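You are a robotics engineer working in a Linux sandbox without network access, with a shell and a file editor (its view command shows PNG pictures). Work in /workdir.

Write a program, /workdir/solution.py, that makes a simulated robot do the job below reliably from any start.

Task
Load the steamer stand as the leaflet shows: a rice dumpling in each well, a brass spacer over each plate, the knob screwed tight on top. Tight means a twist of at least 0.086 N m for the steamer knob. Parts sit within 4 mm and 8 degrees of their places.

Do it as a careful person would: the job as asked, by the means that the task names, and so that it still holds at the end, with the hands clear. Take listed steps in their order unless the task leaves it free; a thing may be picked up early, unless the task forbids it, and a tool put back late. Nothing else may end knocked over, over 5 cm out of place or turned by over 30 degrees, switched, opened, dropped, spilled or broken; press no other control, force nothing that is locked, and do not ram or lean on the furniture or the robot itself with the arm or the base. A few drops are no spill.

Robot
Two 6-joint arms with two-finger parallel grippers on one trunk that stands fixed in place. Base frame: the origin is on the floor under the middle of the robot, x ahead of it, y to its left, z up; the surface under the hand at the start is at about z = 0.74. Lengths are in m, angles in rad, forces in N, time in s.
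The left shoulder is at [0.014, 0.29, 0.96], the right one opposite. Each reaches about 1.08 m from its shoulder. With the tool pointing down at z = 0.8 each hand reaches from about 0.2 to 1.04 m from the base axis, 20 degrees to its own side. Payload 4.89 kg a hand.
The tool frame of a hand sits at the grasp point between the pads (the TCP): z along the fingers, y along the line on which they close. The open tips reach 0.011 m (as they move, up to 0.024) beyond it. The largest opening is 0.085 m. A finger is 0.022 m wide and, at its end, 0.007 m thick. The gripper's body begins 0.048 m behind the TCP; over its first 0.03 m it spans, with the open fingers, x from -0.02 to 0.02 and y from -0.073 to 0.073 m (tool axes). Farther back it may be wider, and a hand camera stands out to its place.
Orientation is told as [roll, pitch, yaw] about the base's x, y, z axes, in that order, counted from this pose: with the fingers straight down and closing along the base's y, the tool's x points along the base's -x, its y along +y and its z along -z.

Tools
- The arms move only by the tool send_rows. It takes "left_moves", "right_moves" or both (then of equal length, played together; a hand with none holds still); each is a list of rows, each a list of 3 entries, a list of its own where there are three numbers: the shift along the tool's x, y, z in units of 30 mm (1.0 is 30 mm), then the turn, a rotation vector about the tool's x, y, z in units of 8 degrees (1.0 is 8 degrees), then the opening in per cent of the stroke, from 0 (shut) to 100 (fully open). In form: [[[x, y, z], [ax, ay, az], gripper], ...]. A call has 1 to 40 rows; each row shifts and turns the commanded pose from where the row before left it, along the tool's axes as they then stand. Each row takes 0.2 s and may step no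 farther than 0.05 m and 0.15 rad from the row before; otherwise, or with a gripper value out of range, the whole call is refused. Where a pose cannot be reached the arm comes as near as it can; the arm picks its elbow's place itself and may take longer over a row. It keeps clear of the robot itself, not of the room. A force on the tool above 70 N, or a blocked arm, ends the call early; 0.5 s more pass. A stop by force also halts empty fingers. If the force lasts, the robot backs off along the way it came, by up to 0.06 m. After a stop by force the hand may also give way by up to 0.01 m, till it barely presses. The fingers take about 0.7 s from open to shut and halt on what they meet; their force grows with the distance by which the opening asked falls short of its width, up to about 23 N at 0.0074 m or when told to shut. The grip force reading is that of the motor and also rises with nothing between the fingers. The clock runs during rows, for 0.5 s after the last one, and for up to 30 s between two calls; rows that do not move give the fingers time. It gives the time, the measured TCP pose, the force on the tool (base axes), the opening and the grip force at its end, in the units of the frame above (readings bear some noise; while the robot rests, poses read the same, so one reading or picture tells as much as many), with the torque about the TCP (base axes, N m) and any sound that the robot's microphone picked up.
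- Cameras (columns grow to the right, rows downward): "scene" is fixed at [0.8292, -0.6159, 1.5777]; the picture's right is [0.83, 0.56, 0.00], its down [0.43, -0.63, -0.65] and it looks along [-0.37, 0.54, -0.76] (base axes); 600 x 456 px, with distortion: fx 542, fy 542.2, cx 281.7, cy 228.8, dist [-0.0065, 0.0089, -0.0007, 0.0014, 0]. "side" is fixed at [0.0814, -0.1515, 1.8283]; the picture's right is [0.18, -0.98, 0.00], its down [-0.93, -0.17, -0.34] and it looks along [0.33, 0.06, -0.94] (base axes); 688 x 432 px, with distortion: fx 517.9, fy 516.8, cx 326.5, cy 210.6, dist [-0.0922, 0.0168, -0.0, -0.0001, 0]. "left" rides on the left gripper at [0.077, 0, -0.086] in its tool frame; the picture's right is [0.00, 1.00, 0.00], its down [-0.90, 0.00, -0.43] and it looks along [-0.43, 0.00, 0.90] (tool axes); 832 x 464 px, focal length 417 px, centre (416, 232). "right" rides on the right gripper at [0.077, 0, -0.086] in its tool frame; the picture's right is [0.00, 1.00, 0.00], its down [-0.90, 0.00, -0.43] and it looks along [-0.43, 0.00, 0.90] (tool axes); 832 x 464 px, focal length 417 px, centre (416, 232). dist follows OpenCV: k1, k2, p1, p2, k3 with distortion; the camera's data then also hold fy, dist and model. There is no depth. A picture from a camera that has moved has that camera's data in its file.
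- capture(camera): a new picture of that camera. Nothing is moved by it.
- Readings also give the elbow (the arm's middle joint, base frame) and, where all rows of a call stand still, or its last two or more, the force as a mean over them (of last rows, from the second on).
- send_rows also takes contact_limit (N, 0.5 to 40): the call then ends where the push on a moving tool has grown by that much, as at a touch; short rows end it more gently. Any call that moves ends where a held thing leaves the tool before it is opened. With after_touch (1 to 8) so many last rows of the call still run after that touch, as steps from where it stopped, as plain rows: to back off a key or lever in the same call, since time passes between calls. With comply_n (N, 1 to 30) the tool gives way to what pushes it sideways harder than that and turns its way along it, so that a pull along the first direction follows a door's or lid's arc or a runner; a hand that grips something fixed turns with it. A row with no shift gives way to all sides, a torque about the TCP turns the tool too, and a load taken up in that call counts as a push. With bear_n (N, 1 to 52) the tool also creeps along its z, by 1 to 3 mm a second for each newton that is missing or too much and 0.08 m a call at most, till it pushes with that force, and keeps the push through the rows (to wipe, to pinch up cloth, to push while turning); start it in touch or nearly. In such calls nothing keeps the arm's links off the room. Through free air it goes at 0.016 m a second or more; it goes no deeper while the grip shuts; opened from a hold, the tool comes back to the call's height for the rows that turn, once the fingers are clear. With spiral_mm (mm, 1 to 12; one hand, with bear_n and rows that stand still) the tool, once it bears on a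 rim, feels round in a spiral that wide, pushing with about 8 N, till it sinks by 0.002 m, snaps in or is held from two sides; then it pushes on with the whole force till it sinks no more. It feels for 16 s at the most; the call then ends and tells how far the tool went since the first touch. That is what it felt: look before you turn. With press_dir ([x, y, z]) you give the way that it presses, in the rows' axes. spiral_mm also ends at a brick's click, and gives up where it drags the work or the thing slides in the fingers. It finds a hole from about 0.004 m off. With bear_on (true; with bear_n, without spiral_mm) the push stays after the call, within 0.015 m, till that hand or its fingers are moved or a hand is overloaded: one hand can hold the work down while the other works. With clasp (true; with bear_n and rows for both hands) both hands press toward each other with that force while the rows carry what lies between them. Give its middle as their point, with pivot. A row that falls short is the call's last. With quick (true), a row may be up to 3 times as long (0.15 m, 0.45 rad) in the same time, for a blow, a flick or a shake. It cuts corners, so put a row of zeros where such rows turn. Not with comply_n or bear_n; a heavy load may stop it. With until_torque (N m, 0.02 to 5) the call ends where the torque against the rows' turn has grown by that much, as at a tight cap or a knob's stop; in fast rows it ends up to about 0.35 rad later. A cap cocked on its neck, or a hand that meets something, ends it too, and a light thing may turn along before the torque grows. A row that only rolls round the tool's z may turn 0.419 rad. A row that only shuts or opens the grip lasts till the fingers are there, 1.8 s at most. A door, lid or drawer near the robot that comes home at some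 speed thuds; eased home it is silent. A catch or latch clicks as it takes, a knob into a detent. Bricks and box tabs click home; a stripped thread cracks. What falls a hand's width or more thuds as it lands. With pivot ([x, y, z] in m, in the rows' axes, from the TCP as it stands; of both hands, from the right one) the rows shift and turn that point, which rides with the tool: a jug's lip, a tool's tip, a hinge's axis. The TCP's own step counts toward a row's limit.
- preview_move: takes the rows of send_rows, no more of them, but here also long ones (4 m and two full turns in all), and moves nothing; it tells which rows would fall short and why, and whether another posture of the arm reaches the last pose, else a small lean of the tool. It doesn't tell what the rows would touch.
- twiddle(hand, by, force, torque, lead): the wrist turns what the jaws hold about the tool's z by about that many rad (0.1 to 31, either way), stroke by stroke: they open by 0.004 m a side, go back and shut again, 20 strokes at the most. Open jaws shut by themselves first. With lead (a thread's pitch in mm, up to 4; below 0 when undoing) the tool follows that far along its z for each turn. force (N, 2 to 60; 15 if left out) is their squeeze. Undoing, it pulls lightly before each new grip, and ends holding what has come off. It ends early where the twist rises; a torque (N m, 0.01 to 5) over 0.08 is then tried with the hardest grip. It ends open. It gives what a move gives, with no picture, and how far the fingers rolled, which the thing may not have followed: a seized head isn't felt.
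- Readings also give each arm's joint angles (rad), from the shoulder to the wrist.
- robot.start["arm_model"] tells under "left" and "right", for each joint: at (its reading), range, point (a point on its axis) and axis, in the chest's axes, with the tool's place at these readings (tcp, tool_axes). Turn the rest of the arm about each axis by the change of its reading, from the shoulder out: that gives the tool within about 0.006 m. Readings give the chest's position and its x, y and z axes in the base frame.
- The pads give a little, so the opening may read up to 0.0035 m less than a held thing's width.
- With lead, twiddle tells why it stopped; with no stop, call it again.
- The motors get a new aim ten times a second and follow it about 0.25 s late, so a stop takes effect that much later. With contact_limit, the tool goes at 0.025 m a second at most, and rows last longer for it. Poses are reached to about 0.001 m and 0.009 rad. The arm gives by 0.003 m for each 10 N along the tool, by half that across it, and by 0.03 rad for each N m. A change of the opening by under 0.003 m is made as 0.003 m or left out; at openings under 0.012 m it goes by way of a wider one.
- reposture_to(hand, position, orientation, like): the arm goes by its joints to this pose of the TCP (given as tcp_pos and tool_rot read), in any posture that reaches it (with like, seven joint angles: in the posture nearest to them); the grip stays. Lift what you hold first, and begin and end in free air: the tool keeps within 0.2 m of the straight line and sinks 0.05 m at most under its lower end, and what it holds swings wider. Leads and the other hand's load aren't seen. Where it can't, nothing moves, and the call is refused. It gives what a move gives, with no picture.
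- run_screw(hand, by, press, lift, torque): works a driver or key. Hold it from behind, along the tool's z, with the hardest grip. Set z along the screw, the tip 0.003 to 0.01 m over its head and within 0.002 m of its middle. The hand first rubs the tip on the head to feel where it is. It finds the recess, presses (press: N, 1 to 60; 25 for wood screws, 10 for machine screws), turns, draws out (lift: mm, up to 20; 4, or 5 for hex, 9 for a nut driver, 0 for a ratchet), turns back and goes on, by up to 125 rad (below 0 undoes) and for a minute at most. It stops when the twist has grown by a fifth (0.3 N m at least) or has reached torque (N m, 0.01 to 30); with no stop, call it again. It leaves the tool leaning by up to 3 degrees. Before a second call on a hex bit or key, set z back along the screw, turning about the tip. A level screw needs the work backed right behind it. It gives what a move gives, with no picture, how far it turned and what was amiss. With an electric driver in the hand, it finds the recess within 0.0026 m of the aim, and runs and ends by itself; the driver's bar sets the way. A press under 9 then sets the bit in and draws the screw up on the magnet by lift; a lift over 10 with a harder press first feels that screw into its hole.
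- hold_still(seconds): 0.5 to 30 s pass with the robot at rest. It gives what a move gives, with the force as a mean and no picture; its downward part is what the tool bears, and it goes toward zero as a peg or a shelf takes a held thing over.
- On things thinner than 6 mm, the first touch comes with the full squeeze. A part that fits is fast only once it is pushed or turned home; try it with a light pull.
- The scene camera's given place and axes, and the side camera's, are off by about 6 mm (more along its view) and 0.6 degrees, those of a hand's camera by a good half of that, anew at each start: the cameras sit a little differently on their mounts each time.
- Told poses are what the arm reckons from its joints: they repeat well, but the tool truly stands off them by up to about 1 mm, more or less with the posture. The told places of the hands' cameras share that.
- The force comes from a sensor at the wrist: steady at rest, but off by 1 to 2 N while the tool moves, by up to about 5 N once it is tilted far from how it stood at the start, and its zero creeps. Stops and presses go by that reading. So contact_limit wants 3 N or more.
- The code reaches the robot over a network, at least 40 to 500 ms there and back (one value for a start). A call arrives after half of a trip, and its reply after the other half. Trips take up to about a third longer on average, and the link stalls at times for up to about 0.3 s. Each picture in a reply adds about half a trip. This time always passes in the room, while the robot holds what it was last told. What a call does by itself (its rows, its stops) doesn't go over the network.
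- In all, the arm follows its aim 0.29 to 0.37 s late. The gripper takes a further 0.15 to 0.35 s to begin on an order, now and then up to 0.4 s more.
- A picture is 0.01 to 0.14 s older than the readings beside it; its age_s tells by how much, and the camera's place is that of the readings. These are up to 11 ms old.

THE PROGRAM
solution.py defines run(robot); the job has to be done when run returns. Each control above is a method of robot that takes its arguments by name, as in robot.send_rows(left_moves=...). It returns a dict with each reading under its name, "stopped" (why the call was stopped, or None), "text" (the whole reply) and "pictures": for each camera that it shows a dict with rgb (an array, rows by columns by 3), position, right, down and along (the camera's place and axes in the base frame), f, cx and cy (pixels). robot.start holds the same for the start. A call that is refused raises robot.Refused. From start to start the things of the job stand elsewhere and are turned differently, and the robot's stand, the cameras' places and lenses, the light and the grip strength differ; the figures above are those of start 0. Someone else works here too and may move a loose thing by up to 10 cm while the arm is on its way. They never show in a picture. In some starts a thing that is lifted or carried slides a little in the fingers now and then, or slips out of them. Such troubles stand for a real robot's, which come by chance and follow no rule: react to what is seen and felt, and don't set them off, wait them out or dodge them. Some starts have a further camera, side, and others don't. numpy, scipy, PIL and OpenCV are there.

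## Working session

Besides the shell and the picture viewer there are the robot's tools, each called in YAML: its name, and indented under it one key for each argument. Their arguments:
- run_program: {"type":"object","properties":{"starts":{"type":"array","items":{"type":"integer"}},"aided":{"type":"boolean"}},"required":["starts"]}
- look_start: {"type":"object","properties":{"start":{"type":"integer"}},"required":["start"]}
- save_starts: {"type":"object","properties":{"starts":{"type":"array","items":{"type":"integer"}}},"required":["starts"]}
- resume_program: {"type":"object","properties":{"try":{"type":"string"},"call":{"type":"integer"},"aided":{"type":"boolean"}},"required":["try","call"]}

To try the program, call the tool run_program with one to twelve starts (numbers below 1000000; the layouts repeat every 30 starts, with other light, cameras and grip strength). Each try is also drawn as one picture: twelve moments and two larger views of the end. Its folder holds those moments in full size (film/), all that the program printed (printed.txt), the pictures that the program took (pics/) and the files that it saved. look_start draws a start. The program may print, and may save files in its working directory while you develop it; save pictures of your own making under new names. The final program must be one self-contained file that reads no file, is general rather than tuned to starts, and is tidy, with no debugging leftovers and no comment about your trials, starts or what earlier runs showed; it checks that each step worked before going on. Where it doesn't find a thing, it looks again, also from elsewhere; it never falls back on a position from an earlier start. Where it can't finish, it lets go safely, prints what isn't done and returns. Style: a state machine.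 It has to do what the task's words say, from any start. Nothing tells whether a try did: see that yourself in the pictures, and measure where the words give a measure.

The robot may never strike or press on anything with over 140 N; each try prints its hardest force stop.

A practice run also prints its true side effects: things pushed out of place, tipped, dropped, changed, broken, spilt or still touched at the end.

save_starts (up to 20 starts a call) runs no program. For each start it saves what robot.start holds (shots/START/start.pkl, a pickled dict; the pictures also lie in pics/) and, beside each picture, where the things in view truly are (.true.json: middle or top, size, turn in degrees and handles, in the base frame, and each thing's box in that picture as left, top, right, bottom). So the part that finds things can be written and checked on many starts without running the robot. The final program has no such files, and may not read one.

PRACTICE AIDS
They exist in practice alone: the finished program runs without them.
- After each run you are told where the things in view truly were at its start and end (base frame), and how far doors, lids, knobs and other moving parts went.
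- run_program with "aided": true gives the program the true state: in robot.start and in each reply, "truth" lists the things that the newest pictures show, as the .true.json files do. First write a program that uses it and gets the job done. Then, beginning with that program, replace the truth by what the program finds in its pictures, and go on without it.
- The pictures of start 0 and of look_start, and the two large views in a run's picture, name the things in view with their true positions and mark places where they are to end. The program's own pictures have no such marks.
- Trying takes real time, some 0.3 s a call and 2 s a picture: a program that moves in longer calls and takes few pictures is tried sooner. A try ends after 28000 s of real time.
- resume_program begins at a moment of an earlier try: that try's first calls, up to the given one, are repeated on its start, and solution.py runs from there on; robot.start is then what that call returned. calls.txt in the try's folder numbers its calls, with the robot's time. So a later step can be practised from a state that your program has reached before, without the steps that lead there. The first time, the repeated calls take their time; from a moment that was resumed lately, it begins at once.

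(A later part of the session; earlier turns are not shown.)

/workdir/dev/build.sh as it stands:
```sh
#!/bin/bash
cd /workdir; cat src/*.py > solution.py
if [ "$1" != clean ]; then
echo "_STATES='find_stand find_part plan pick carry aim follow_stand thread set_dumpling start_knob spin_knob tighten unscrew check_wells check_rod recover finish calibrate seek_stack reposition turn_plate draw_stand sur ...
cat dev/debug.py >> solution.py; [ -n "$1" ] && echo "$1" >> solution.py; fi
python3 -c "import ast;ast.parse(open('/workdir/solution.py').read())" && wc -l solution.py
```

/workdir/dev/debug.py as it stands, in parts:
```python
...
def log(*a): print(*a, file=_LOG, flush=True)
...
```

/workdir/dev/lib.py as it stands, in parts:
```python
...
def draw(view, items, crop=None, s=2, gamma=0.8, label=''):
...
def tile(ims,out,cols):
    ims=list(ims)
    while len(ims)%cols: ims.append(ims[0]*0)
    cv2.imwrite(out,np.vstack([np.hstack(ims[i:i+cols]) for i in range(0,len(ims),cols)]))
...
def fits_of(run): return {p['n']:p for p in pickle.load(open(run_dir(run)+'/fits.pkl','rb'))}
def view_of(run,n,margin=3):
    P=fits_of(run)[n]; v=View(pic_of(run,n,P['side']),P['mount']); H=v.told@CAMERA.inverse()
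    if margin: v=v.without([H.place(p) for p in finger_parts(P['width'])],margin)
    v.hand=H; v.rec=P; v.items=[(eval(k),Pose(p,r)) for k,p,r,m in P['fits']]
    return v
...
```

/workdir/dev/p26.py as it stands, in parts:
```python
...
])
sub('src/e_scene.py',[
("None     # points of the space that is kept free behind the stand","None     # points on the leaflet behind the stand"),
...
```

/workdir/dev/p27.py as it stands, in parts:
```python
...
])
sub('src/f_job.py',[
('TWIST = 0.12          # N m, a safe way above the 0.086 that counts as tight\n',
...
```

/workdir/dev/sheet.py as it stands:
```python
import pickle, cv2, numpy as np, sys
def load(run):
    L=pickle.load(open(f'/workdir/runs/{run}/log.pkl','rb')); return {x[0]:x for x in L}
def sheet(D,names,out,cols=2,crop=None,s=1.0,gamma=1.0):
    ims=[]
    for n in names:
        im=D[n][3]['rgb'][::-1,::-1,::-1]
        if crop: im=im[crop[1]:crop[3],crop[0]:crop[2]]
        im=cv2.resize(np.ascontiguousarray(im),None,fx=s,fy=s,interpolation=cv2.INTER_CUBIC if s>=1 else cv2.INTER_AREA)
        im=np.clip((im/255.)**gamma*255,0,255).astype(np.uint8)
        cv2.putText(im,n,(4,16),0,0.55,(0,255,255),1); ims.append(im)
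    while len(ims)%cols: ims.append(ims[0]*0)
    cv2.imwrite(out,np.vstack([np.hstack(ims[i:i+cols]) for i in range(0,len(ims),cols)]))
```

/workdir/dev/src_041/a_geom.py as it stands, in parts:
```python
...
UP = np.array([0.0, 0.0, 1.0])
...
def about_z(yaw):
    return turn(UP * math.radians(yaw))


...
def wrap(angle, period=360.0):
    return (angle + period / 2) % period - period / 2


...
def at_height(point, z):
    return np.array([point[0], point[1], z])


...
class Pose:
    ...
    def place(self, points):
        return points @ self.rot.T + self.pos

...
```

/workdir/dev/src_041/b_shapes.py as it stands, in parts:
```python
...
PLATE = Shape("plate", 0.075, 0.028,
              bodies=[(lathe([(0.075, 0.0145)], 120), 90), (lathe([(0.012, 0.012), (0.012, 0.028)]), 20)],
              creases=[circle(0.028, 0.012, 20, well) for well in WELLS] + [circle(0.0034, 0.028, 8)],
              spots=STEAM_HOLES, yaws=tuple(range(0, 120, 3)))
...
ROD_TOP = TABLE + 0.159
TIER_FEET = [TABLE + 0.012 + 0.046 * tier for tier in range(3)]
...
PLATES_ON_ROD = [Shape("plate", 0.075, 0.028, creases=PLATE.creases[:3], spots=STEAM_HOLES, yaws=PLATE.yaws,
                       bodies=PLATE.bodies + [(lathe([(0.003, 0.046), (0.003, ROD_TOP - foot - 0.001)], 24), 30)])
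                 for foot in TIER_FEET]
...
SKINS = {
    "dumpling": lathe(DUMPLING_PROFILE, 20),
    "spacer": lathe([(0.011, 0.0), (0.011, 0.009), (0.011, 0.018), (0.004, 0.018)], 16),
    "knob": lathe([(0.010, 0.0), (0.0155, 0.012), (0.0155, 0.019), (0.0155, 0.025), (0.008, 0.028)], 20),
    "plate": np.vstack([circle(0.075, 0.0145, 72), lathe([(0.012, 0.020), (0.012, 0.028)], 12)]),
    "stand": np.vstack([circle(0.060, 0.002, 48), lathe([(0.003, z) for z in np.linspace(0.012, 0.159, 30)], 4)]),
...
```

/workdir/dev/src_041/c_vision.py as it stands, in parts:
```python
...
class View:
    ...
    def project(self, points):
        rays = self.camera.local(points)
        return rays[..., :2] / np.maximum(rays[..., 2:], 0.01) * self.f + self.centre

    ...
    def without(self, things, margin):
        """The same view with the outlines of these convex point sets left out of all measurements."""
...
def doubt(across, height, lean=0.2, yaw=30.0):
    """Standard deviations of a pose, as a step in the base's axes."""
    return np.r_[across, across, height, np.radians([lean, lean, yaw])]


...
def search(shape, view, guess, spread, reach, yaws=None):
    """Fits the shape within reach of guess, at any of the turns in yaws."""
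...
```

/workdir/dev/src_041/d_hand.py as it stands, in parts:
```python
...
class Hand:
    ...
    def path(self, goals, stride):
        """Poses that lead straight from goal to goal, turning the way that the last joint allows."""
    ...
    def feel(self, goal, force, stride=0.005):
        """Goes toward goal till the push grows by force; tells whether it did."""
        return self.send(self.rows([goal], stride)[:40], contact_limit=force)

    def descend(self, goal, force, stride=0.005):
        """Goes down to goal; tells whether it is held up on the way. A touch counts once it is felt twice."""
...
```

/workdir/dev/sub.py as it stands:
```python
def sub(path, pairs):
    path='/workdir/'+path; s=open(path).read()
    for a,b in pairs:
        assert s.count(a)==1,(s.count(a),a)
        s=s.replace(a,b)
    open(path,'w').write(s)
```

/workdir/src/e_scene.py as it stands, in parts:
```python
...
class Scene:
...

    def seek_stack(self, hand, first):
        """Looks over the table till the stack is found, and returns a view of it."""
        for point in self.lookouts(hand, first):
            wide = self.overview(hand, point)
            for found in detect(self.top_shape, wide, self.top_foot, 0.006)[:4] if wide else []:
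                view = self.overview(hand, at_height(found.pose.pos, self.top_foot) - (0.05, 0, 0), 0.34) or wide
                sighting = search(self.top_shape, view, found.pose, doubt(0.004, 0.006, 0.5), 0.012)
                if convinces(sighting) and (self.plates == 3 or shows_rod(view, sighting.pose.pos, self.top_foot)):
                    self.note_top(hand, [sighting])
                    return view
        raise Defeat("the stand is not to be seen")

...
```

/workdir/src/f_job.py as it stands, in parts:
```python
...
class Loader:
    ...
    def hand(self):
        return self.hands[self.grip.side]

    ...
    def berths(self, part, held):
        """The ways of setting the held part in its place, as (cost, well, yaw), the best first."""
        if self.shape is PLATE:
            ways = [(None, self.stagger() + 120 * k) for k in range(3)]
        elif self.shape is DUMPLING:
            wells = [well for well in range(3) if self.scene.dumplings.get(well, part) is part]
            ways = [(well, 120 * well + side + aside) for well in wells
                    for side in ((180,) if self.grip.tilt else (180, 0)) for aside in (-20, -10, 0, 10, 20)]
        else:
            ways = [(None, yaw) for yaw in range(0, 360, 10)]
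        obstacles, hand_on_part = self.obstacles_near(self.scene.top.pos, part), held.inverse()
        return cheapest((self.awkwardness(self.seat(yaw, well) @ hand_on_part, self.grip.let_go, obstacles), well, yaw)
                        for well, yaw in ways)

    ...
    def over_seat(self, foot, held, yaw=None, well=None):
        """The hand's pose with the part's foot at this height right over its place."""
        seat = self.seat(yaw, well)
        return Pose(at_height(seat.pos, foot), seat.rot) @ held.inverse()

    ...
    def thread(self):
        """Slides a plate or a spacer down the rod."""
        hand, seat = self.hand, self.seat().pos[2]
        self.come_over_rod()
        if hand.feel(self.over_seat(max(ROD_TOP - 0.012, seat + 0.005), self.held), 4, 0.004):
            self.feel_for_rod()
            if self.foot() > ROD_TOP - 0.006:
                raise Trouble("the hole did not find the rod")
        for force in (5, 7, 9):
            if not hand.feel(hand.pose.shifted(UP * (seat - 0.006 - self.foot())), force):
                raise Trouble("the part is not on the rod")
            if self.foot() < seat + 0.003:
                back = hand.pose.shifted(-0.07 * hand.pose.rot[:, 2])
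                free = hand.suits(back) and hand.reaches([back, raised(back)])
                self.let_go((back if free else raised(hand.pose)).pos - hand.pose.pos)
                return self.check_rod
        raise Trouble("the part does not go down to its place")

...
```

```bash
cd /workdir; sed -n 805,868p runs/043_start305/log.txt | grep -v "still" | cut -c1-200 | awk 'NR<=42'; cat > dev/q4.py <<'E'
exec(open('/workdir/dev/lib.py').read())
ims=[]
for d in sorted(glob.glob('/workdir/runs/0[3-4]*')):
    r=os.path.basename(d)
    if int(r[:3]) not in (35,40,43) or not os.path.exists(d+'/fits.pkl'): continue
    out=[]
    for n,P in fits_of(r).items():
        st=P['state'] or ''
        if not (st.startswith('check_rod plate')) or '1' in st: continue
        T=[f for f in P['fits'] if f[0].startswith('PLATES_ON')]
        if not T or T[-1][3]<0.5: continue
        v=view_of(r,n); k=int(T[-1][0][-2]); new=Pose(T[-1][1],T[-1][2])
        v2=v.without([new.place(SKINS['plate'])],3)
        g=Pose(at_height(new.pos,TIER_FEET[k-1]),about_z(new.yaw-60))
        s=search(PLATES_ON_ROD[k-1],v2,g,doubt(0.002,0.001,0.5),0.003,range(-21,22,3))
        out.append(f"k{k} m={s.match:.2f} sh={s.shown:.2f} sp={s.spots} st={wrap(new.yaw-s.pose.yaw-60,120):+.1f}")
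        if int(r[:3])==43 and len(ims)<8: ims.append(draw(v2,[(PLATES_ON_ROD[k-1],s.pose)],(*v.project(new.pos-0.02*UP),380,340),1,label=f'{r} {n}'))
    J=[l for l in open(d+'/log.txt') if l.startswith('JUDGE')]
    print(r,' | '.join(out), J[0].split('dumplings')[0][13:] if J else '')
tile(ims,'/workdir/view/a.png',4)
E
python3 dev/q4.py
```

```text
    #502 look right yaw=41
      fit plate m=0.55 sh=1.00 sp=14 p=[477.9  41.8 844.5] lean=0.3 err=[-0.1  0.9  0.5] tilt=0 dyaw=-0.3 OK
      top [477.9  41.8 844.4] yaw=-149.3 err=[-0.1  0.9  0.4] tilt=0 dyaw=-0.3
      fit spacer m=0.83 sh=1.00 sp=0 p=[478.2  42.6 871.4] lean=0.1 err=[ 0.2  1.7 -0.6] tilt=0 OK
check_wells [check of plate 3] t=665.9 call=502 cpu=71
    #504 t=668.7 r [488.6  50.6 976.9] w=84.8 g=0.0 Fz=0.4 
    #505 look right yaw=41
      fit plate m=0.90 sh=1.00 sp=17 p=[477.7  42.2 843.8] lean=0.5 err=[-0.4  1.1 -0.2] tilt=0 dyaw=-0.1 OK
      top [477.7  42.2 843.8] yaw=-149.1 err=[-0.3  1.2 -0.2] tilt=0 dyaw=-0.1
      fit dumpling m=1.00 sh=1.00 sp=0 p=[441.5  19.6 846.6] lean=0.0 err=[-0.5  0.6  0.1] tilt=0 OK
      fit dumpling m=1.00 sh=1.00 sp=0 p=[515.4  21.6 846.5] lean=0.0 err=[0.4 1.6 0. ] tilt=0 OK
      fit dumpling m=0.91 sh=1.00 sp=0 p=[477.6  84.8 846.3] lean=0.0 err=[-0.4  1.8 -0.2] tilt=0 OK
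      wells {0: array([ 0.2, -0.8,  0.4]), 1: array([0.5, 0.1, 0.1]), 2: array([ 0.5,  0.1, -0.2])} last None
find_part [knob] t=668.7 call=505 cpu=71
    #507 t=671.0 r [ 392.8 -174.6 1050.4] w=84.8 g=0.0 Fz=0.3 
    #508 look right yaw=0
      detect dumpling 0.56@0.231,-0.200
      detect spacer 
      detect knob 0.83@0.232,-0.203
plan [knob] t=671.0 call=508 cpu=73
      grasp p=[ 230.6 -202.8  777.3] yaw=0 twist=-23 well=None seat_yaw=31 gap=6.1
pick [knob] t=671.0 call=510 cpu=73
    #511 t=675.6 r [ 230.4 -203.4  823.1] w=46.0 g=0.1 Fz=0.1 
    #512 look right yaw=0
      fit knob m=0.79 sh=1.00 sp=0 p=[ 230.9 -203.1  740.7] lean=0.2  OK
    #513 t=676.7 r [ 230.1 -204.4  805.4] w=46.0 g=0.1 Fz=0.7 
    #514 t=678.6 r [ 230.8 -203.8  778. ] w=46.0 g=0.0 Fz=0.2 contact_limit=3.5 
    #515 t=680.8 r [ 230.8 -203.8  778. ] w=29.1 g=36.6 Fz=3.0 
carry [knob] t=680.8 call=515 cpu=73
    #516 t=683.4 r [ 299.5 -203.8  824.7] w=29.1 g=36.7 Fz=-0.5 
    #517 t=686.9 r [479.   41.2 961.9] w=29.1 g=36.3 Fz=0.3 
aim [knob] t=686.9 call=517 cpu=73
    #518 look right yaw=31
      fit knob m=0.70 sh=1.00 sp=0 p=[478.6  41.5 924.7] lean=0.7  OK
      held [ 0.5 -0.3 37.2] moved [-0.2 -0.5  0.1] [-0.2  0.5  0. ] 
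      fit plate m=0.86 sh=0.79 sp=12 p=[477.8  42.1 843.9] lean=0.1 err=[-0.2  1.1 -0.1] tilt=0 dyaw=-0.0 OK
      top [477.7  42.1 843.9] yaw=-149.0 err=[-0.2  1.1 -0.1] tilt=0 dyaw=-0.0
start_knob [knob] t=686.9 call=518 cpu=73
    #519 t=688.1 r [477.9  41.3 950.7] w=29.1 g=36.3 Fz=-0.2 
    #520 t=689.2 r [477.1  41.6 940.9] w=29.1 g=36.5 Fz=0.0 
    #521 t=691.9 r [477.2  41.2 934. ] w=29.1 g=35.4 Fz=0.4 contact_limit=4 {'stopped': "stopped in row 10 (right hand): TOUCH; the commanded pose now lies on the row's line, as far along as the tool 
spin_knob [knob] t=691.9 call=521 cpu=73
035_start18 k1 m=0.91 sh=0.29 sp=4 st=-0.2 | k2 m=0.87 sh=0.19 sp=7 st=+2.5 [(0.766, 0, 0), (0.812, 0, 0), (0.858, 2, 0)] 
035_start19 k1 m=0.91 sh=0.28 sp=4 st=-0.1 | k2 m=0.91 sh=0.17 sp=6 st=-3.8 [(0.766, 0, 0), (0.812, 0, 0), (0.858, -4, 0)] 
035_start20 k1 m=0.84 sh=0.30 sp=6 st=-0.7 | k2 m=0.87 sh=0.27 sp=6 st=+1.7 [(0.766, 0, 0), (0.812, -1, 0), (0.858, 1, 0)] 
035_start21 k1 m=0.80 sh=0.24 sp=4 st=-0.0 | k2 m=0.82 sh=0.14 sp=5 st=+1.4 [(0.766, 0, 0), (0.812, 0, 0), (0.858, 2, 0)] 
035_start22 k1 m=0.87 sh=0.26 sp=4 st=+1.4 | k2 m=0.80 sh=0.17 sp=5 st=-1.5 [(0.766, 0, 0), (0.812, 2, 0), (0.858, 0, 0)] 
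035_start24 k1 m=0.85 sh=0.24 sp=8 st=+0.8 | k2 m=0.60 sh=0.20 sp=3 st=+0.2 [(0.766, 0, 0), (0.812, 0, 0), (0.858, 1, 0)] 
040_start25 k1 m=0.69 sh=0.36 sp=6 st=+0.1 | k2 m=0.89 sh=0.33 sp=3 st=+1.8 [(0.766, 0, 0), (0.812, 0, 0), (0.858, 1, 0)] 
040_start26 k1 m=0.71 sh=0.32 sp=6 st=-0.3 | k2 m=0.83 sh=0.23 sp=7 st=+1.4 [(0.766, 0, 0), (0.812, 2, 0), (0.858, 3, 0)] 
040_start27 k1 m=0.82 sh=0.28 sp=4 st=-0.4 | k2 m=0.97 sh=0.20 sp=2 st=+9.1 | k2 m=0.86 sh=0.14 sp=5 st=+2.1 [(0.766, 0, 0), (0.812, 0, 0), (0.858, 2, 0)] 
040_start28 k1 m=0.86 sh=0.25 sp=4 st=+1.2 | k2 m=0.84 sh=0.19 sp=3 st=-1.2 [(0.766, 0, 0), (0.812, 1, 0), (0.858, 0, 0)] 
040_start29 k1 m=0.83 sh=0.20 sp=1 st=+0.4 | k2 m=0.64 sh=0.17 sp=3 st=+3.3 [(0.766, 0, 0), (0.812, 0, 0), (0.858, 2, 0)] 
040_start3 k1 m=0.81 sh=0.31 sp=5 st=-0.3 | k2 m=0.83 sh=0.18 sp=5 st=+2.2 [(0.766, 0, 0), (0.812, 0, 0), (0.858, 2, 0)] 
040_start9 k1 m=0.70 sh=0.04 sp=0 st=-16.8 | k2 m=0.87 sh=0.20 sp=5 st=+0.4 [(0.766, 0, 0), (0.812, 2, 0), (0.858, 2, 0)] 
043_start208 k1 m=0.95 sh=0.19 sp=5 st=+0.5 | k2 m=0.83 sh=0.15 sp=4 st=+2.2 [(0.766, 0, 0), (0.812, 1, 0), (0.858, 3, 0)] 
043_start301 k1 m=0.87 sh=0.27 sp=3 st=-1.6 | k2 m=0.70 sh=0.15 sp=5 st=+5.8 | k2 m=0.66 sh=0.14 sp=6 st=-2.7 [(0.766, 0, 0), (0.812, -2, 0), (0.858, -5, 0)] 
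043_start305 k1 m=0.82 sh=0.28 sp=4 st=-0.8 | k2 m=0.75 sh=0.16 sp=6 st=+1.9 [(0.766, 0, 0), (0.812, -1, 0), (0.858, 1, 0)] 
043_start311 k1 m=0.78 sh=0.23 sp=4 st=-0.3 | k2 m=0.72 sh=0.16 sp=5 st=+2.1 [(0.766, 0, 0), (0.812, -1, 0), (0.858, 1, 0)] 
043_start323 k1 m=0.84 sh=0.23 sp=7 st=+0.8 | k2 m=0.78 sh=0.25 sp=3 st=+0.9 [(0.766, 0, 0), (0.812, 1, 0), (0.858, 1, 0)] 
043_start326 k1 m=0.80 sh=0.28 sp=4 st=-0.8 | k2 m=0.88 sh=0.17 sp=5 st=+2.2 [(0.766, 0, 0), (0.812, 0, 0), (0.858, 1, 0)] 
```

View /workdir/view/a.png

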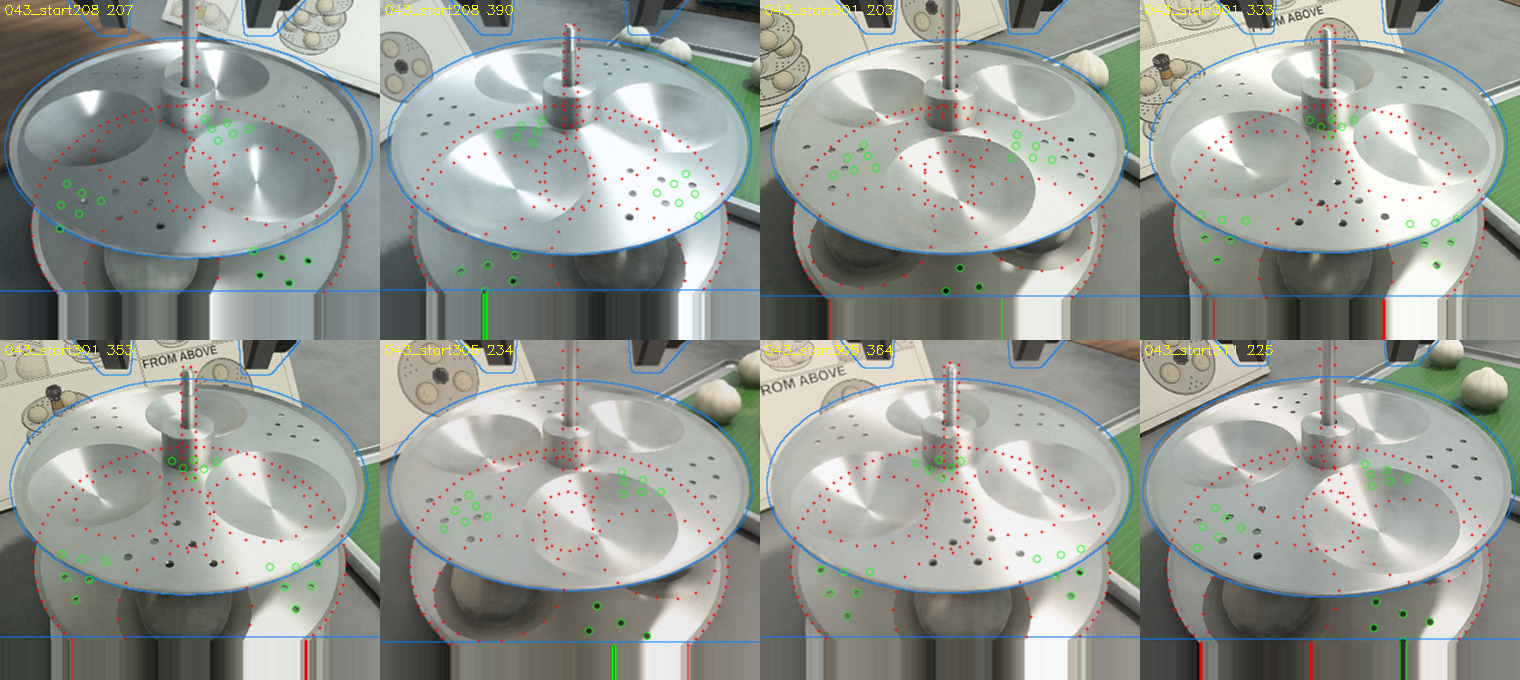

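```bash
cd /workdir; sed -n 846,868p runs/043_start305/log.txt | cut -c1-260; python3 - <<'E'
import sys; sys.path.insert(0,'dev')
from sub import sub
sub('src/e_scene.py',[('''    def seek_stack(self, hand, first):
''','''    def note_turn(self, plate):
        """The stack may have turned as this plate went on. The steam holes that show from under the plate tell."""
        view = plate.view.without([plate.pose.place(SKINS["plate"])], 3)
        guess = Pose(at_height(plate.pose.pos, self.top_foot), self.top.rot)
        below = search(self.top_shape, view, guess, doubt(0.002, 0.001, 0.5), 0.003, range(-21, 22, 3))
        if below.match > 0.55 and below.spots >= 3:
            self.top = Pose(self.top.pos, about_z(below.pose.yaw))

    def seek_stack(self, hand, first):
''')])
sub('src/f_job.py',[('''        if hand.feel(self.over_seat(max(ROD_TOP - 0.012, seat + 0.005), self.held), 4, 0.004):
''','''        if hand.descend(self.over_seat(ROD_TOP - 0.012, self.held), 4, 0.004):
'''),
('''        if self.shape is PLATE:
            drift = wrap(''','''        if self.shape is PLATE:
            scene.note_turn(sighting)
            drift = wrap(''')])
E
sed -n 85,135p src/b_shapes.py
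```

```text
spin_knob [knob] t=691.9 call=521 cpu=73
    #522 t=733.8 r [477.9  41.  932.4] w=43.6 g=0.1 Fz=-0.1 hand=right by=10 force=15 torque=0.09 lead=1.0 {'fingers rolled': 10.001, 'strokes': 5}
    #523 t=777.7 r [477.7  40.8 930.3] w=42.3 g=0.0 Fz=0.4 hand=right by=10 force=15 torque=0.09 lead=1.0 {'fingers rolled': 10.001, 'strokes': 5}
    #524 t=820.7 r [477.4  40.8 928.5] w=42.3 g=0.1 Fz=-0.2 hand=right by=10 force=15 torque=0.09 lead=1.0 {'fingers rolled': 10.001, 'strokes': 4}
    #525 t=869.6 r [477.4  40.7 927.1] w=42.3 g=0.0 Fz=-0.1 hand=right by=10 force=15 torque=0.09 lead=1.0 {'stopped': 'the twist at the wrist rose to the torque asked for', 'fingers rolled': 7.47, 'strokes': 5}
tighten [knob] t=869.6 call=525 cpu=74
    #526 still g=0.1 T=-0.03 
    #527 still g=0.0 T=-0.01 
    #528 still g=0.1 T=-0.02 
    #529 t=874.3 r [477.4  40.7 927.2] w=28.4 g=36.9 Fz=0.3 
    #530 t=876.0 r [477.5  40.8 927.1] w=28.4 g=36.7 Fz=10.8 T=-0.03 bear_n=12 bear_on=True 
    #531 t=877.1 r [477.4  40.8 927.1] w=28.4 g=36.6 Fz=11.5 T=0.1 bear_n=12 bear_on=True 
    #532 t=878.2 r [477.5  40.9 927.1] w=28.4 g=37.0 Fz=11.1 T=0.12 bear_n=12 bear_on=True 
    #533 t=879.4 r [477.5  40.9 927.1] w=28.4 g=37.0 Fz=10.5 T=0.14 bear_n=12 bear_on=True 
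    #534 t=880.5 r [477.5  41.  927.1] w=28.4 g=36.8 Fz=13.6 T=0.16 bear_n=12 bear_on=True 
    #535 t=882.0 r [477.5  40.9 921.6] w=44.4 g=0.1 Fz=0.1 
    #536 t=883.3 r [477.5  40.7 961.3] w=44.4 g=0.1 Fz=-0.3 
check_rod [knob] t=883.3 call=536 cpu=74
    #537 look right yaw=10
      fit plate m=0.73 sh=0.94 sp=17 p=[478.2  41.2 843.7] lean=0.2 err=[-0.7  1.2 -0.3] tilt=0 dyaw=0.5 OK
      top [478.2  41.2 843.8] yaw=-149.5 err=[-0.8  1.2 -0.2] tilt=0 dyaw=0.5
      fit knob m=0.78 sh=1.00 sp=0 p=[477.3  41.6 891.6] lean=0.1  OK
check_wells [last check] t=883.3 call=537 cpu=74
             skirts=[lobed(0.016, 0.0118)], yaws=tuple(range(0, 45, 5)))
TRAY_FLOOR = TABLE + 0.004
BOARD_TOP = TABLE + 0.008
LEAF_SIDES = np.array([0.1985, 0.219])
TRAY = Shape("tray", 0.19, 0.0125, creases=[frame((-0.1905, 0.1115), (-0.1205, 0.1205), 0.0125)])
LEAFLET_FOOT = Shape("leaflet", 0.2, 0.0, creases=[np.outer(np.arange(-0.07, 0.12, 0.004), (0, 1, 0))])

ROD_TOP = TABLE + 0.159
TIER_FEET = [TABLE + 0.012 + 0.046 * tier for tier in range(3)]
KNOB_SEAT = TABLE + 0.150
STAND = Shape("stand", 0.060, 0.159,
              bodies=[(lathe([(0.060, 0.001)], 96), 80), (lathe([(0.0127, 0.004), (0.0127, 0.012)]), 16),
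                      (lathe([(0.003, 0.012), (0.003, 0.158)], 24), 50)])
PLATES_ON_ROD = [Shape("plate", 0.075, 0.028, creases=PLATE.creases[:3], spots=STEAM_HOLES, yaws=PLATE.yaws,
                       bodies=PLATE.bodies + [(lathe([(0.003, 0.046), (0.003, ROD_TOP - foot - 0.001)], 24), 30)])
                 for foot in TIER_FEET]
ROD_END = Shape("rod", 0.003, 0.0, bodies=[(lathe([(0.003, -0.025), (0.003, -0.001)], 24), 24)], slack=0.0012)

# The parts' surfaces as points, which the hands keep clear of.
SKINS = {
    "dumpling": lathe(DUMPLING_PROFILE, 20),
    "spacer": lathe([(0.011, 0.0), (0.011, 0.009), (0.011, 0.018), (0.004, 0.018)], 16),
    "knob": lathe([(0.010, 0.0), (0.0155, 0.012), (0.0155, 0.019), (0.0155, 0.025), (0.008, 0.028)], 20),
    "plate": np.vstack([circle(0.075, 0.0145, 72), lathe([(0.012, 0.020), (0.012, 0.028)], 12)]),
    "stand": np.vstack([circle(0.060, 0.002, 48), lathe([(0.003, z) for z in np.linspace(0.012, 0.159, 30)], 4)]),
    "tray": np.vstack([frame((-0.1905 - out, 0.1115 + out), (-0.1205 - out, 0.1205 + out), z)
                       for out, z in ((0.003, 0.011), (0.0, 0.0125), (-0.002, 0.011), (-0.004, 0.006))]),
    "leaflet": np.array([[0.45 * z, y, z] for y in np.arange(-0.22, 0.35, 0.02) for z in np.arange(0, 0.31, 0.02)]),
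}


@dataclass
class Tumble:
    """How a kind of part lies after a fall."""
    shape: Shape      # what it shows from any side
    waist: float      # the height at which it is thickest
    leans: tuple      # the leans at which it comes to rest

    def middle(self, pose):
        return pose.place(UP * self.waist)

    def rest(self, point, rot):
        """The pose in which the part lies on the level of point, with its waist right over it."""
        lowest = ((SKINS[self.shape.name] - UP * self.waist) @ rot[2]).min()
        return Pose(point - UP * lowest - rot[:, 2] * self.waist, rot)

    def rests(self, point):
        return [self.rest(point, about_z(yaw) @ about_y(lean))
                for lean in self.leans for yaw in range(0, 360, 20 if lean % 180 else 360)]
```

```bash
cd /workdir; dev/build.sh; python3 - <<'E'
import glob,re
for d in sorted(glob.glob('/workdir/runs/0[2-9]*')):
    try: J=[l for l in open(d+'/log.txt') if l.startswith('JUDGE')]
    except Exception: continue
    if not J or 'dumplings' not in J[0]: continue
    s=J[0].split('dumplings')[1].split('spacers')[0].replace('np.float64','')
    D=eval(s)
    if D and max(x[0] for x in D)>2.4: print(d[-14:],D)
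E
```

```text
2057 solution.py
uns/026_start0 [(129.1, 0), (298.1, 0), (139.6, 0), (301.9, 0), (278.0, 0), (332.2, 0), (1.6, 1), (1.3, 2), (1.0, 1)]
uns/032_start8 [(128.6, 0), (193.5, 0), (268.2, 0), (97.7, 0), (181.8, 0), (296.8, 0), (144.8, 0), (210.0, 0), (281.1, 0)]
uns/032_start9 [(0.5, 0), (0.5, 1), (2.5, 4), (0.6, 0), (1.1, 1), (0.6, 0), (0.7, 1), (0.5, 0), (0.5, 1)]
ns/035_start21 [(0.8, 0), (2.5, 3), (0.9, 2), (0.3, 0), (0.9, 0), (0.6, 0), (1.7, 2), (0.9, 0), (6.7, 11)]
ns/039_start21 [(2.5, 3), (0.9, 2), (0.3, 0), (0.9, 0), (0.6, 0), (1.7, 2), (1.1, 0), (0.9, 0)]
s/043_start326 [(2.5, 3), (1.1, 0), (1.6, 3), (0.7, 0), (0.5, 0), (1.1, 0), (0.6, 0), (0.9, 0), (1.2, 0)]
```

run_program:
  starts: [333,334,336,337,338,339]
  aided: true

```text
start 333: the program ran to its end; ended at 807 s after 481 calls; force stops 0; side effects: none; picture: runs/044_start333/film.png
truly, at the start (base frame, m): steamer stand middle [0.544, 0.065, 0.819], turned 94.0 degrees; steamer plate middle [0.436, 0.5, 0.762], turned 158.0 degrees; rice dumpling middle [0.483, -0.074, 0.761], turned -144.0 degrees; rice dumpling middle [0.438, -0.162, 0.761], turned 85.0 degrees; rice dumpling middle [0.456, -0.239, 0.761], turned 152.0 degrees; brass spacer middle [0.362, -0.165, 0.753], turned -166.0 degrees; steamer plate middle [0.412, 0.246, 0.762], turned -68.0 degrees; rice dumpling middle [0.559, -0.125, 0.761], turned -30.0 degrees; rice dumpling middle [0.538, -0.183, 0.761], turned 115.0 degrees; rice dumpling middle [0.523, -0.254, 0.761], turned 152.0 degrees; brass spacer middle [0.401, -0.123, 0.753], turned 78.0 degrees; steamer plate middle [0.649, 0.399, 0.762], turned -174.0 degrees; rice dumpling middle [0.636, -0.102, 0.761], turned -18.0 degrees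; rice dumpling middle [0.606, -0.197, 0.761], turned 115.0 degrees; rice dumpling middle [0.591, -0.268, 0.761], turned 152.0 degrees; brass spacer middle [0.336, -0.093, 0.749], turned 0.0 degrees
truly, at the end (base frame, m): steamer stand middle [0.546, 0.065, 0.819], turned 91.0 degrees; steamer plate middle [0.546, 0.065, 0.858], turned 125.0 degrees; rice dumpling middle [0.584, 0.047, 0.864], turned 143.0 degrees; rice dumpling middle [0.512, 0.041, 0.864], turned 101.0 degrees; rice dumpling middle [0.509, 0.085, 0.818], turned 132.0 degrees; brass spacer middle [0.546, 0.065, 0.881], turned -112.0 degrees; steamer plate middle [0.546, 0.065, 0.812], turned -58.0 degrees; rice dumpling middle [0.582, 0.087, 0.818], turned -16.0 degrees; rice dumpling middle [0.584, 0.045, 0.772], turned -123.0 degrees; rice dumpling middle [0.548, 0.022, 0.818], turned -136.0 degrees; steamer plate middle [0.546, 0.065, 0.766], turned -118.0 degrees; rice dumpling middle [0.543, 0.107, 0.864], turned 36.0 degrees; rice dumpling middle [0.511, 0.042, 0.772], turned 132.0 degrees; rice dumpling middle [0.545, 0.108, 0.772], turned 87.0 degrees; steamer knob middle [0.546, 0.065, 0.904], turned -25.0 degrees; folded red t-shirt middle [0.512, -0.569, 0.771], turned -89.0 degrees
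plate 1: done
dumplings on plate 1: done
spacer 1: done
check of plate 1: done
plate 2: done
dumplings on plate 2: stopped in row 6 (right hand): the held thing left the tool
dumplings on plate 2: done
spacer 2: done
check of plate 2: done
plate 3: done
dumplings on plate 3: done
spacer 3: done
check of plate 3: done
knob: done
last check: done
The steamer stand is loaded; the knob was tightened with 0.17 N m.

start 334: the program ran to its end; ended at 1010 s after 497 calls; force stops 0; side effects: none; picture: runs/044_start334/film.png
truly, at the start (base frame, m): steamer stand middle [0.386, 0.039, 0.819], turned -6.0 degrees; steamer plate middle [0.326, 0.412, 0.762], turned -98.0 degrees; rice dumpling middle [0.37, -0.103, 0.761], turned 90.0 degrees; rice dumpling middle [0.37, -0.175, 0.761], turned 127.0 degrees; rice dumpling middle [0.37, -0.247, 0.761], turned 164.0 degrees; brass spacer middle [0.322, -0.091, 0.753], turned -81.0 degrees; steamer plate middle [0.303, 0.244, 0.762], turned -78.0 degrees; rice dumpling middle [0.439, -0.103, 0.761], turned 90.0 degrees; rice dumpling middle [0.439, -0.175, 0.761], turned 127.0 degrees; rice dumpling middle [0.439, -0.247, 0.761], turned 164.0 degrees; brass spacer middle [0.292, -0.145, 0.753], turned 90.0 degrees; steamer plate middle [0.475, 0.306, 0.762], turned -58.0 degrees; rice dumpling middle [0.53, -0.098, 0.761], turned 69.0 degrees; rice dumpling middle [0.508, -0.175, 0.761], turned 127.0 degrees; rice dumpling middle [0.508, -0.247, 0.761], turned 164.0 degrees; brass spacer middle [0.292, -0.199, 0.753], turned 90.0 degrees
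truly, at the end (base frame, m): steamer stand middle [0.382, 0.038, 0.819], turned -3.0 degrees; steamer plate middle [0.382, 0.038, 0.858], turned 126.0 degrees; rice dumpling middle [0.421, 0.02, 0.772], turned -152.0 degrees; rice dumpling middle [0.38, 0.082, 0.772], turned 93.0 degrees; steamer plate middle [0.382, 0.038, 0.812], turned -176.0 degrees; rice dumpling middle [0.344, 0.055, 0.818], turned 64.0 degrees; rice dumpling middle [0.348, 0.013, 0.864], turned 152.0 degrees; rice dumpling middle [0.385, -0.005, 0.818], turned -128.0 degrees; brass spacer middle [0.382, 0.038, 0.881], turned -173.0 degrees; steamer plate middle [0.382, 0.038, 0.766], turned -115.0 degrees; rice dumpling middle [0.421, 0.021, 0.864], turned 67.0 degrees; rice dumpling middle [0.379, 0.08, 0.864], turned -119.0 degrees; steamer knob middle [0.382, 0.038, 0.904], turned -141.0 degrees; folded red t-shirt middle [0.412, -0.569, 0.771], turned -89.0 degrees; folded teal t-shirt middle [0.415, -0.565, 0.75], turned -91.0 degrees; blue napkin middle [0.593, 0.619, 0.754], its own corners [[0.614, 0.649, 0.741], [0.668, 0.597, 0.742], [0.64, 0.567, 0.749], [0.501, 0.701, 0.741]], 33% lying open
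plate 1: done
dumplings on plate 1: the part is not where it was
dumplings on plate 1: done
spacer 1: done
check of plate 1: done
plate 2: done
dumplings on plate 2: done
spacer 2: done
check of plate 2: done
plate 3: done
dumplings on plate 3: done
spacer 3: done
check of plate 3: done
knob: done
last check: done
The steamer stand is loaded; the knob was tightened with 0.17 N m.

start 336: the program ran to its end; ended at 903 s after 528 calls; force stops 0; side effects: none; picture: runs/044_start336/film.png
truly, at the start (base frame, m): steamer stand middle [0.462, 0.059, 0.819], turned -171.0 degrees; steamer plate middle [0.305, 0.494, 0.762], turned -144.0 degrees; rice dumpling middle [0.356, -0.1, 0.761], turned 88.0 degrees; rice dumpling middle [0.354, -0.172, 0.761], turned 125.0 degrees; rice dumpling middle [0.332, -0.236, 0.761], turned -22.0 degrees; brass spacer middle [0.279, -0.085, 0.753], turned 88.0 degrees; steamer plate middle [0.318, 0.247, 0.762], turned -68.0 degrees; rice dumpling middle [0.425, -0.102, 0.761], turned 88.0 degrees; rice dumpling middle [0.421, -0.16, 0.761], turned 47.0 degrees; rice dumpling middle [0.431, -0.231, 0.761], turned -173.0 degrees; brass spacer middle [0.277, -0.139, 0.753], turned 88.0 degrees; steamer plate middle [0.519, 0.421, 0.762], turned 79.0 degrees; rice dumpling middle [0.494, -0.105, 0.761], turned 88.0 degrees; rice dumpling middle [0.518, -0.157, 0.761], turned -86.0 degrees; rice dumpling middle [0.489, -0.249, 0.761], turned 162.0 degrees; brass spacer middle [0.275, -0.193, 0.753], turned 88.0 degrees
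truly, at the end (base frame, m): steamer stand middle [0.467, 0.055, 0.819], turned -167.0 degrees; steamer plate middle [0.467, 0.055, 0.858], turned 123.0 degrees; rice dumpling middle [0.506, 0.036, 0.772], turned -166.0 degrees; rice dumpling middle [0.464, 0.097, 0.864], turned 41.0 degrees; steamer plate middle [0.467, 0.054, 0.812], turned -177.0 degrees; rice dumpling middle [0.429, 0.074, 0.818], turned 21.0 degrees; rice dumpling middle [0.464, 0.097, 0.772], turned 105.0 degrees; steamer plate middle [0.467, 0.055, 0.766], turned 4.0 degrees; rice dumpling middle [0.432, 0.032, 0.864], turned 133.0 degrees; rice dumpling middle [0.504, 0.036, 0.864], turned -92.0 degrees; rice dumpling middle [0.502, 0.077, 0.818], turned -154.0 degrees; brass spacer middle [0.468, 0.055, 0.881], turned -166.0 degrees; steamer knob middle [0.467, 0.055, 0.904], turned 90.0 degrees; folded red t-shirt middle [0.412, -0.569, 0.771], turned -89.0 degrees; folded teal t-shirt middle [0.415, -0.565, 0.75], turned -91.0 degrees; blue napkin middle [0.593, 0.619, 0.754], its own corners [[0.614, 0.649, 0.741], [0.668, 0.597, 0.742], [0.64, 0.567, 0.749], [0.501, 0.701, 0.741]], 33% lying open
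plate 1: done
dumplings on plate 1: done
spacer 1: done
check of plate 1: done
plate 2: done
dumplings on plate 2: done
spacer 2: done
check of plate 2: done
plate 3: done
dumplings on plate 3: done
spacer 3: done
check of plate 3: done
knob: it is first set on a free spot of the tray
knob: done
last check: done
The steamer stand is loaded; the knob was tightened with 0.20 N m.

start 337: the program ran to its end; ended at 963 s after 537 calls; force stops 0; side effects: none; picture: runs/044_start337/film.png
truly, at the start (base frame, m): steamer stand middle [0.45, 0.034, 0.819], turned -89.0 degrees; steamer plate middle [0.315, 0.492, 0.762], turned -171.0 degrees; rice dumpling middle [0.37, -0.103, 0.761], turned 90.0 degrees; rice dumpling middle [0.355, -0.17, 0.761], turned -29.0 degrees; rice dumpling middle [0.37, -0.247, 0.761], turned 164.0 degrees; brass spacer middle [0.325, -0.108, 0.753], turned -75.0 degrees; steamer plate middle [0.302, 0.251, 0.762], turned -74.0 degrees; rice dumpling middle [0.453, -0.099, 0.761], turned -156.0 degrees; rice dumpling middle [0.439, -0.175, 0.761], turned 127.0 degrees; rice dumpling middle [0.439, -0.247, 0.761], turned 164.0 degrees; brass spacer middle [0.292, -0.145, 0.753], turned 90.0 degrees; steamer plate middle [0.497, 0.272, 0.762], turned -1.0 degrees; rice dumpling middle [0.534, -0.077, 0.761], turned 174.0 degrees; rice dumpling middle [0.535, -0.187, 0.761], turned 107.0 degrees; rice dumpling middle [0.531, -0.274, 0.761], turned -89.0 degrees; brass spacer middle [0.292, -0.199, 0.753], turned 90.0 degrees
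truly, at the end (base frame, m): steamer stand middle [0.449, 0.033, 0.819], turned -91.0 degrees; steamer plate middle [0.449, 0.033, 0.812], turned 55.0 degrees; rice dumpling middle [0.411, 0.013, 0.772], turned -5.0 degrees; rice dumpling middle [0.414, 0.058, 0.818], turned 140.0 degrees; steamer plate middle [0.448, 0.032, 0.858], turned -122.0 degrees; rice dumpling middle [0.454, 0.076, 0.773], turned 117.0 degrees; rice dumpling middle [0.488, 0.05, 0.818], turned 142.0 degrees; rice dumpling middle [0.446, -0.009, 0.818], turned -142.0 degrees; brass spacer middle [0.449, 0.033, 0.881], turned 177.0 degrees; steamer plate middle [0.449, 0.033, 0.766], turned -123.0 degrees; rice dumpling middle [0.45, 0.075, 0.864], turned -118.0 degrees; rice dumpling middle [0.411, 0.013, 0.864], turned 145.0 degrees; rice dumpling middle [0.484, 0.01, 0.864], turned -100.0 degrees; steamer knob middle [0.449, 0.033, 0.904], turned 25.0 degrees; folded red t-shirt middle [0.412, -0.569, 0.771], turned -89.0 degrees; folded teal t-shirt middle [0.415, -0.565, 0.75], turned -91.0 degrees
plate 1: done
dumplings on plate 1: done
spacer 1: done
check of plate 1: done
plate 2: done
dumplings on plate 2: the part is not where it was
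dumplings on plate 2: done
spacer 2: done
check of plate 2: done
plate 3: done
dumplings on plate 3: done
spacer 3: done
check of plate 3: done
knob: it is first set on a free spot of the tray
knob: done
last check: done
The steamer stand is loaded; the knob was tightened with 0.18 N m.

start 338: the program ran to its end; ended at 990 s after 555 calls; force stops 0; side effects: none; picture: runs/044_start338/film.png
truly, at the start (base frame, m): steamer stand middle [0.381, 0.143, 0.819], turned -97.0 degrees; steamer plate middle [0.318, 0.506, 0.762], turned -93.0 degrees; rice dumpling middle [0.381, -0.003, 0.761], turned -6.0 degrees; rice dumpling middle [0.349, -0.073, 0.761], turned 126.0 degrees; rice dumpling middle [0.324, -0.147, 0.761], turned 135.0 degrees; brass spacer middle [0.273, 0.013, 0.753], turned 89.0 degrees; steamer plate middle [0.309, 0.336, 0.762], turned -73.0 degrees; rice dumpling middle [0.436, 0.027, 0.761], turned 6.0 degrees; rice dumpling middle [0.415, -0.06, 0.761], turned -72.0 degrees; rice dumpling middle [0.393, -0.174, 0.761], turned 133.0 degrees; brass spacer middle [0.272, -0.041, 0.753], turned 89.0 degrees; steamer plate middle [0.475, 0.412, 0.762], turned -53.0 degrees; rice dumpling middle [0.489, -0.005, 0.761], turned 89.0 degrees; rice dumpling middle [0.487, -0.077, 0.761], turned 126.0 degrees; rice dumpling middle [0.502, -0.147, 0.761], turned 66.0 degrees; brass spacer middle [0.255, -0.103, 0.753], turned 147.0 degrees
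truly, at the end (base frame, m): steamer stand middle [0.383, 0.144, 0.819], turned -98.0 degrees; steamer plate middle [0.383, 0.145, 0.812], turned -179.0 degrees; rice dumpling middle [0.42, 0.123, 0.772], turned 85.0 degrees; rice dumpling middle [0.382, 0.188, 0.772], turned 28.0 degrees; steamer plate middle [0.383, 0.144, 0.858], turned 123.0 degrees; rice dumpling middle [0.381, 0.186, 0.864], turned -2.0 degrees; rice dumpling middle [0.346, 0.123, 0.772], turned -64.0 degrees; rice dumpling middle [0.348, 0.121, 0.864], turned 91.0 degrees; steamer plate middle [0.383, 0.145, 0.766], turned -120.0 degrees; rice dumpling middle [0.421, 0.125, 0.864], turned 51.0 degrees; rice dumpling middle [0.419, 0.167, 0.818], turned 146.0 degrees; rice dumpling middle [0.345, 0.165, 0.818], turned 46.0 degrees; brass spacer middle [0.383, 0.144, 0.881], turned 20.0 degrees; steamer knob middle [0.383, 0.144, 0.904], turned 11.0 degrees; folded red t-shirt middle [0.412, -0.469, 0.771], turned -89.0 degrees; folded teal t-shirt middle [0.415, -0.464, 0.75], turned -91.0 degrees
plate 1: done
dumplings on plate 1: done
spacer 1: done
check of plate 1: done
plate 2: done
dumplings on plate 2: stopped in row 5 (right hand): the held thing left the tool
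dumplings on plate 2: done
spacer 2: done
check of plate 2: done
plate 3: stopped in row 7 (left hand): the held thing left the tool
plate 3: it is not seen in its place
plate 3: done
dumplings on plate 3: done
spacer 3: done
check of plate 3: done
knob: done
last check: done
The steamer stand is loaded; the knob was tightened with 0.17 N m.

start 339: the program ran to its end; ended at 1022 s after 548 calls; force stops 0; side effects: none; picture: runs/044_start339/film.png
truly, at the start (base frame, m): steamer stand middle [0.385, 0.065, 0.819], turned 166.0 degrees; steamer plate middle [0.316, 0.42, 0.762], turned -90.0 degrees; rice dumpling middle [0.365, -0.078, 0.761], turned -175.0 degrees; rice dumpling middle [0.356, -0.171, 0.761], turned 126.0 degrees; rice dumpling middle [0.361, -0.252, 0.761], turned -138.0 degrees; brass spacer middle [0.28, -0.085, 0.753], turned 89.0 degrees; steamer plate middle [0.316, 0.25, 0.762], turned -70.0 degrees; rice dumpling middle [0.426, -0.101, 0.761], turned 89.0 degrees; rice dumpling middle [0.425, -0.173, 0.761], turned 126.0 degrees; rice dumpling middle [0.423, -0.245, 0.761], turned 163.0 degrees; brass spacer middle [0.253, -0.139, 0.753], turned 102.0 degrees; steamer plate middle [0.478, 0.335, 0.762], turned -50.0 degrees; rice dumpling middle [0.487, -0.088, 0.761], turned -139.0 degrees; rice dumpling middle [0.493, -0.174, 0.761], turned 126.0 degrees; rice dumpling middle [0.494, -0.279, 0.762], turned -124.0 degrees; brass spacer middle [0.297, -0.154, 0.753], turned 136.0 degrees
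truly, at the end (base frame, m): steamer stand middle [0.383, 0.064, 0.819], turned 165.0 degrees; steamer plate middle [0.383, 0.064, 0.858], turned 122.0 degrees; rice dumpling middle [0.382, 0.107, 0.864], turned 177.0 degrees; rice dumpling middle [0.346, 0.043, 0.772], turned 149.0 degrees; rice dumpling middle [0.348, 0.042, 0.864], turned -135.0 degrees; steamer plate middle [0.383, 0.065, 0.812], turned 61.0 degrees; rice dumpling middle [0.381, 0.107, 0.772], turned 69.0 degrees; brass spacer middle [0.383, 0.064, 0.881], turned -25.0 degrees; steamer plate middle [0.383, 0.065, 0.766], turned -119.0 degrees; rice dumpling middle [0.345, 0.085, 0.818], turned 153.0 degrees; rice dumpling middle [0.419, 0.087, 0.818], turned 158.0 degrees; rice dumpling middle [0.42, 0.045, 0.864], turned -133.0 degrees; steamer knob middle [0.383, 0.064, 0.904], turned 173.0 degrees; folded red t-shirt middle [0.412, -0.569, 0.771], turned -89.0 degrees; folded teal t-shirt middle [0.415, -0.565, 0.75], turned -91.0 degrees; blue napkin middle [0.593, 0.619, 0.754], its own corners [[0.614, 0.649, 0.741], [0.668, 0.597, 0.742], [0.64, 0.567, 0.749], [0.501, 0.701, 0.741]], 33% lying open
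plate 1: done
dumplings on plate 1: the part is not where it was
dumplings on plate 1: done
spacer 1: done
check of plate 1: done
plate 2: its wells are out of line
plate 2: done
dumplings on plate 2: done
spacer 2: done
check of plate 2: done
plate 3: done
dumplings on plate 3: done
spacer 3: done
check of plate 3: done
knob: it is first set on a free spot of the tray
knob: done
last check: done
The steamer stand is loaded; the knob was tightened with 0.19 N m.
```

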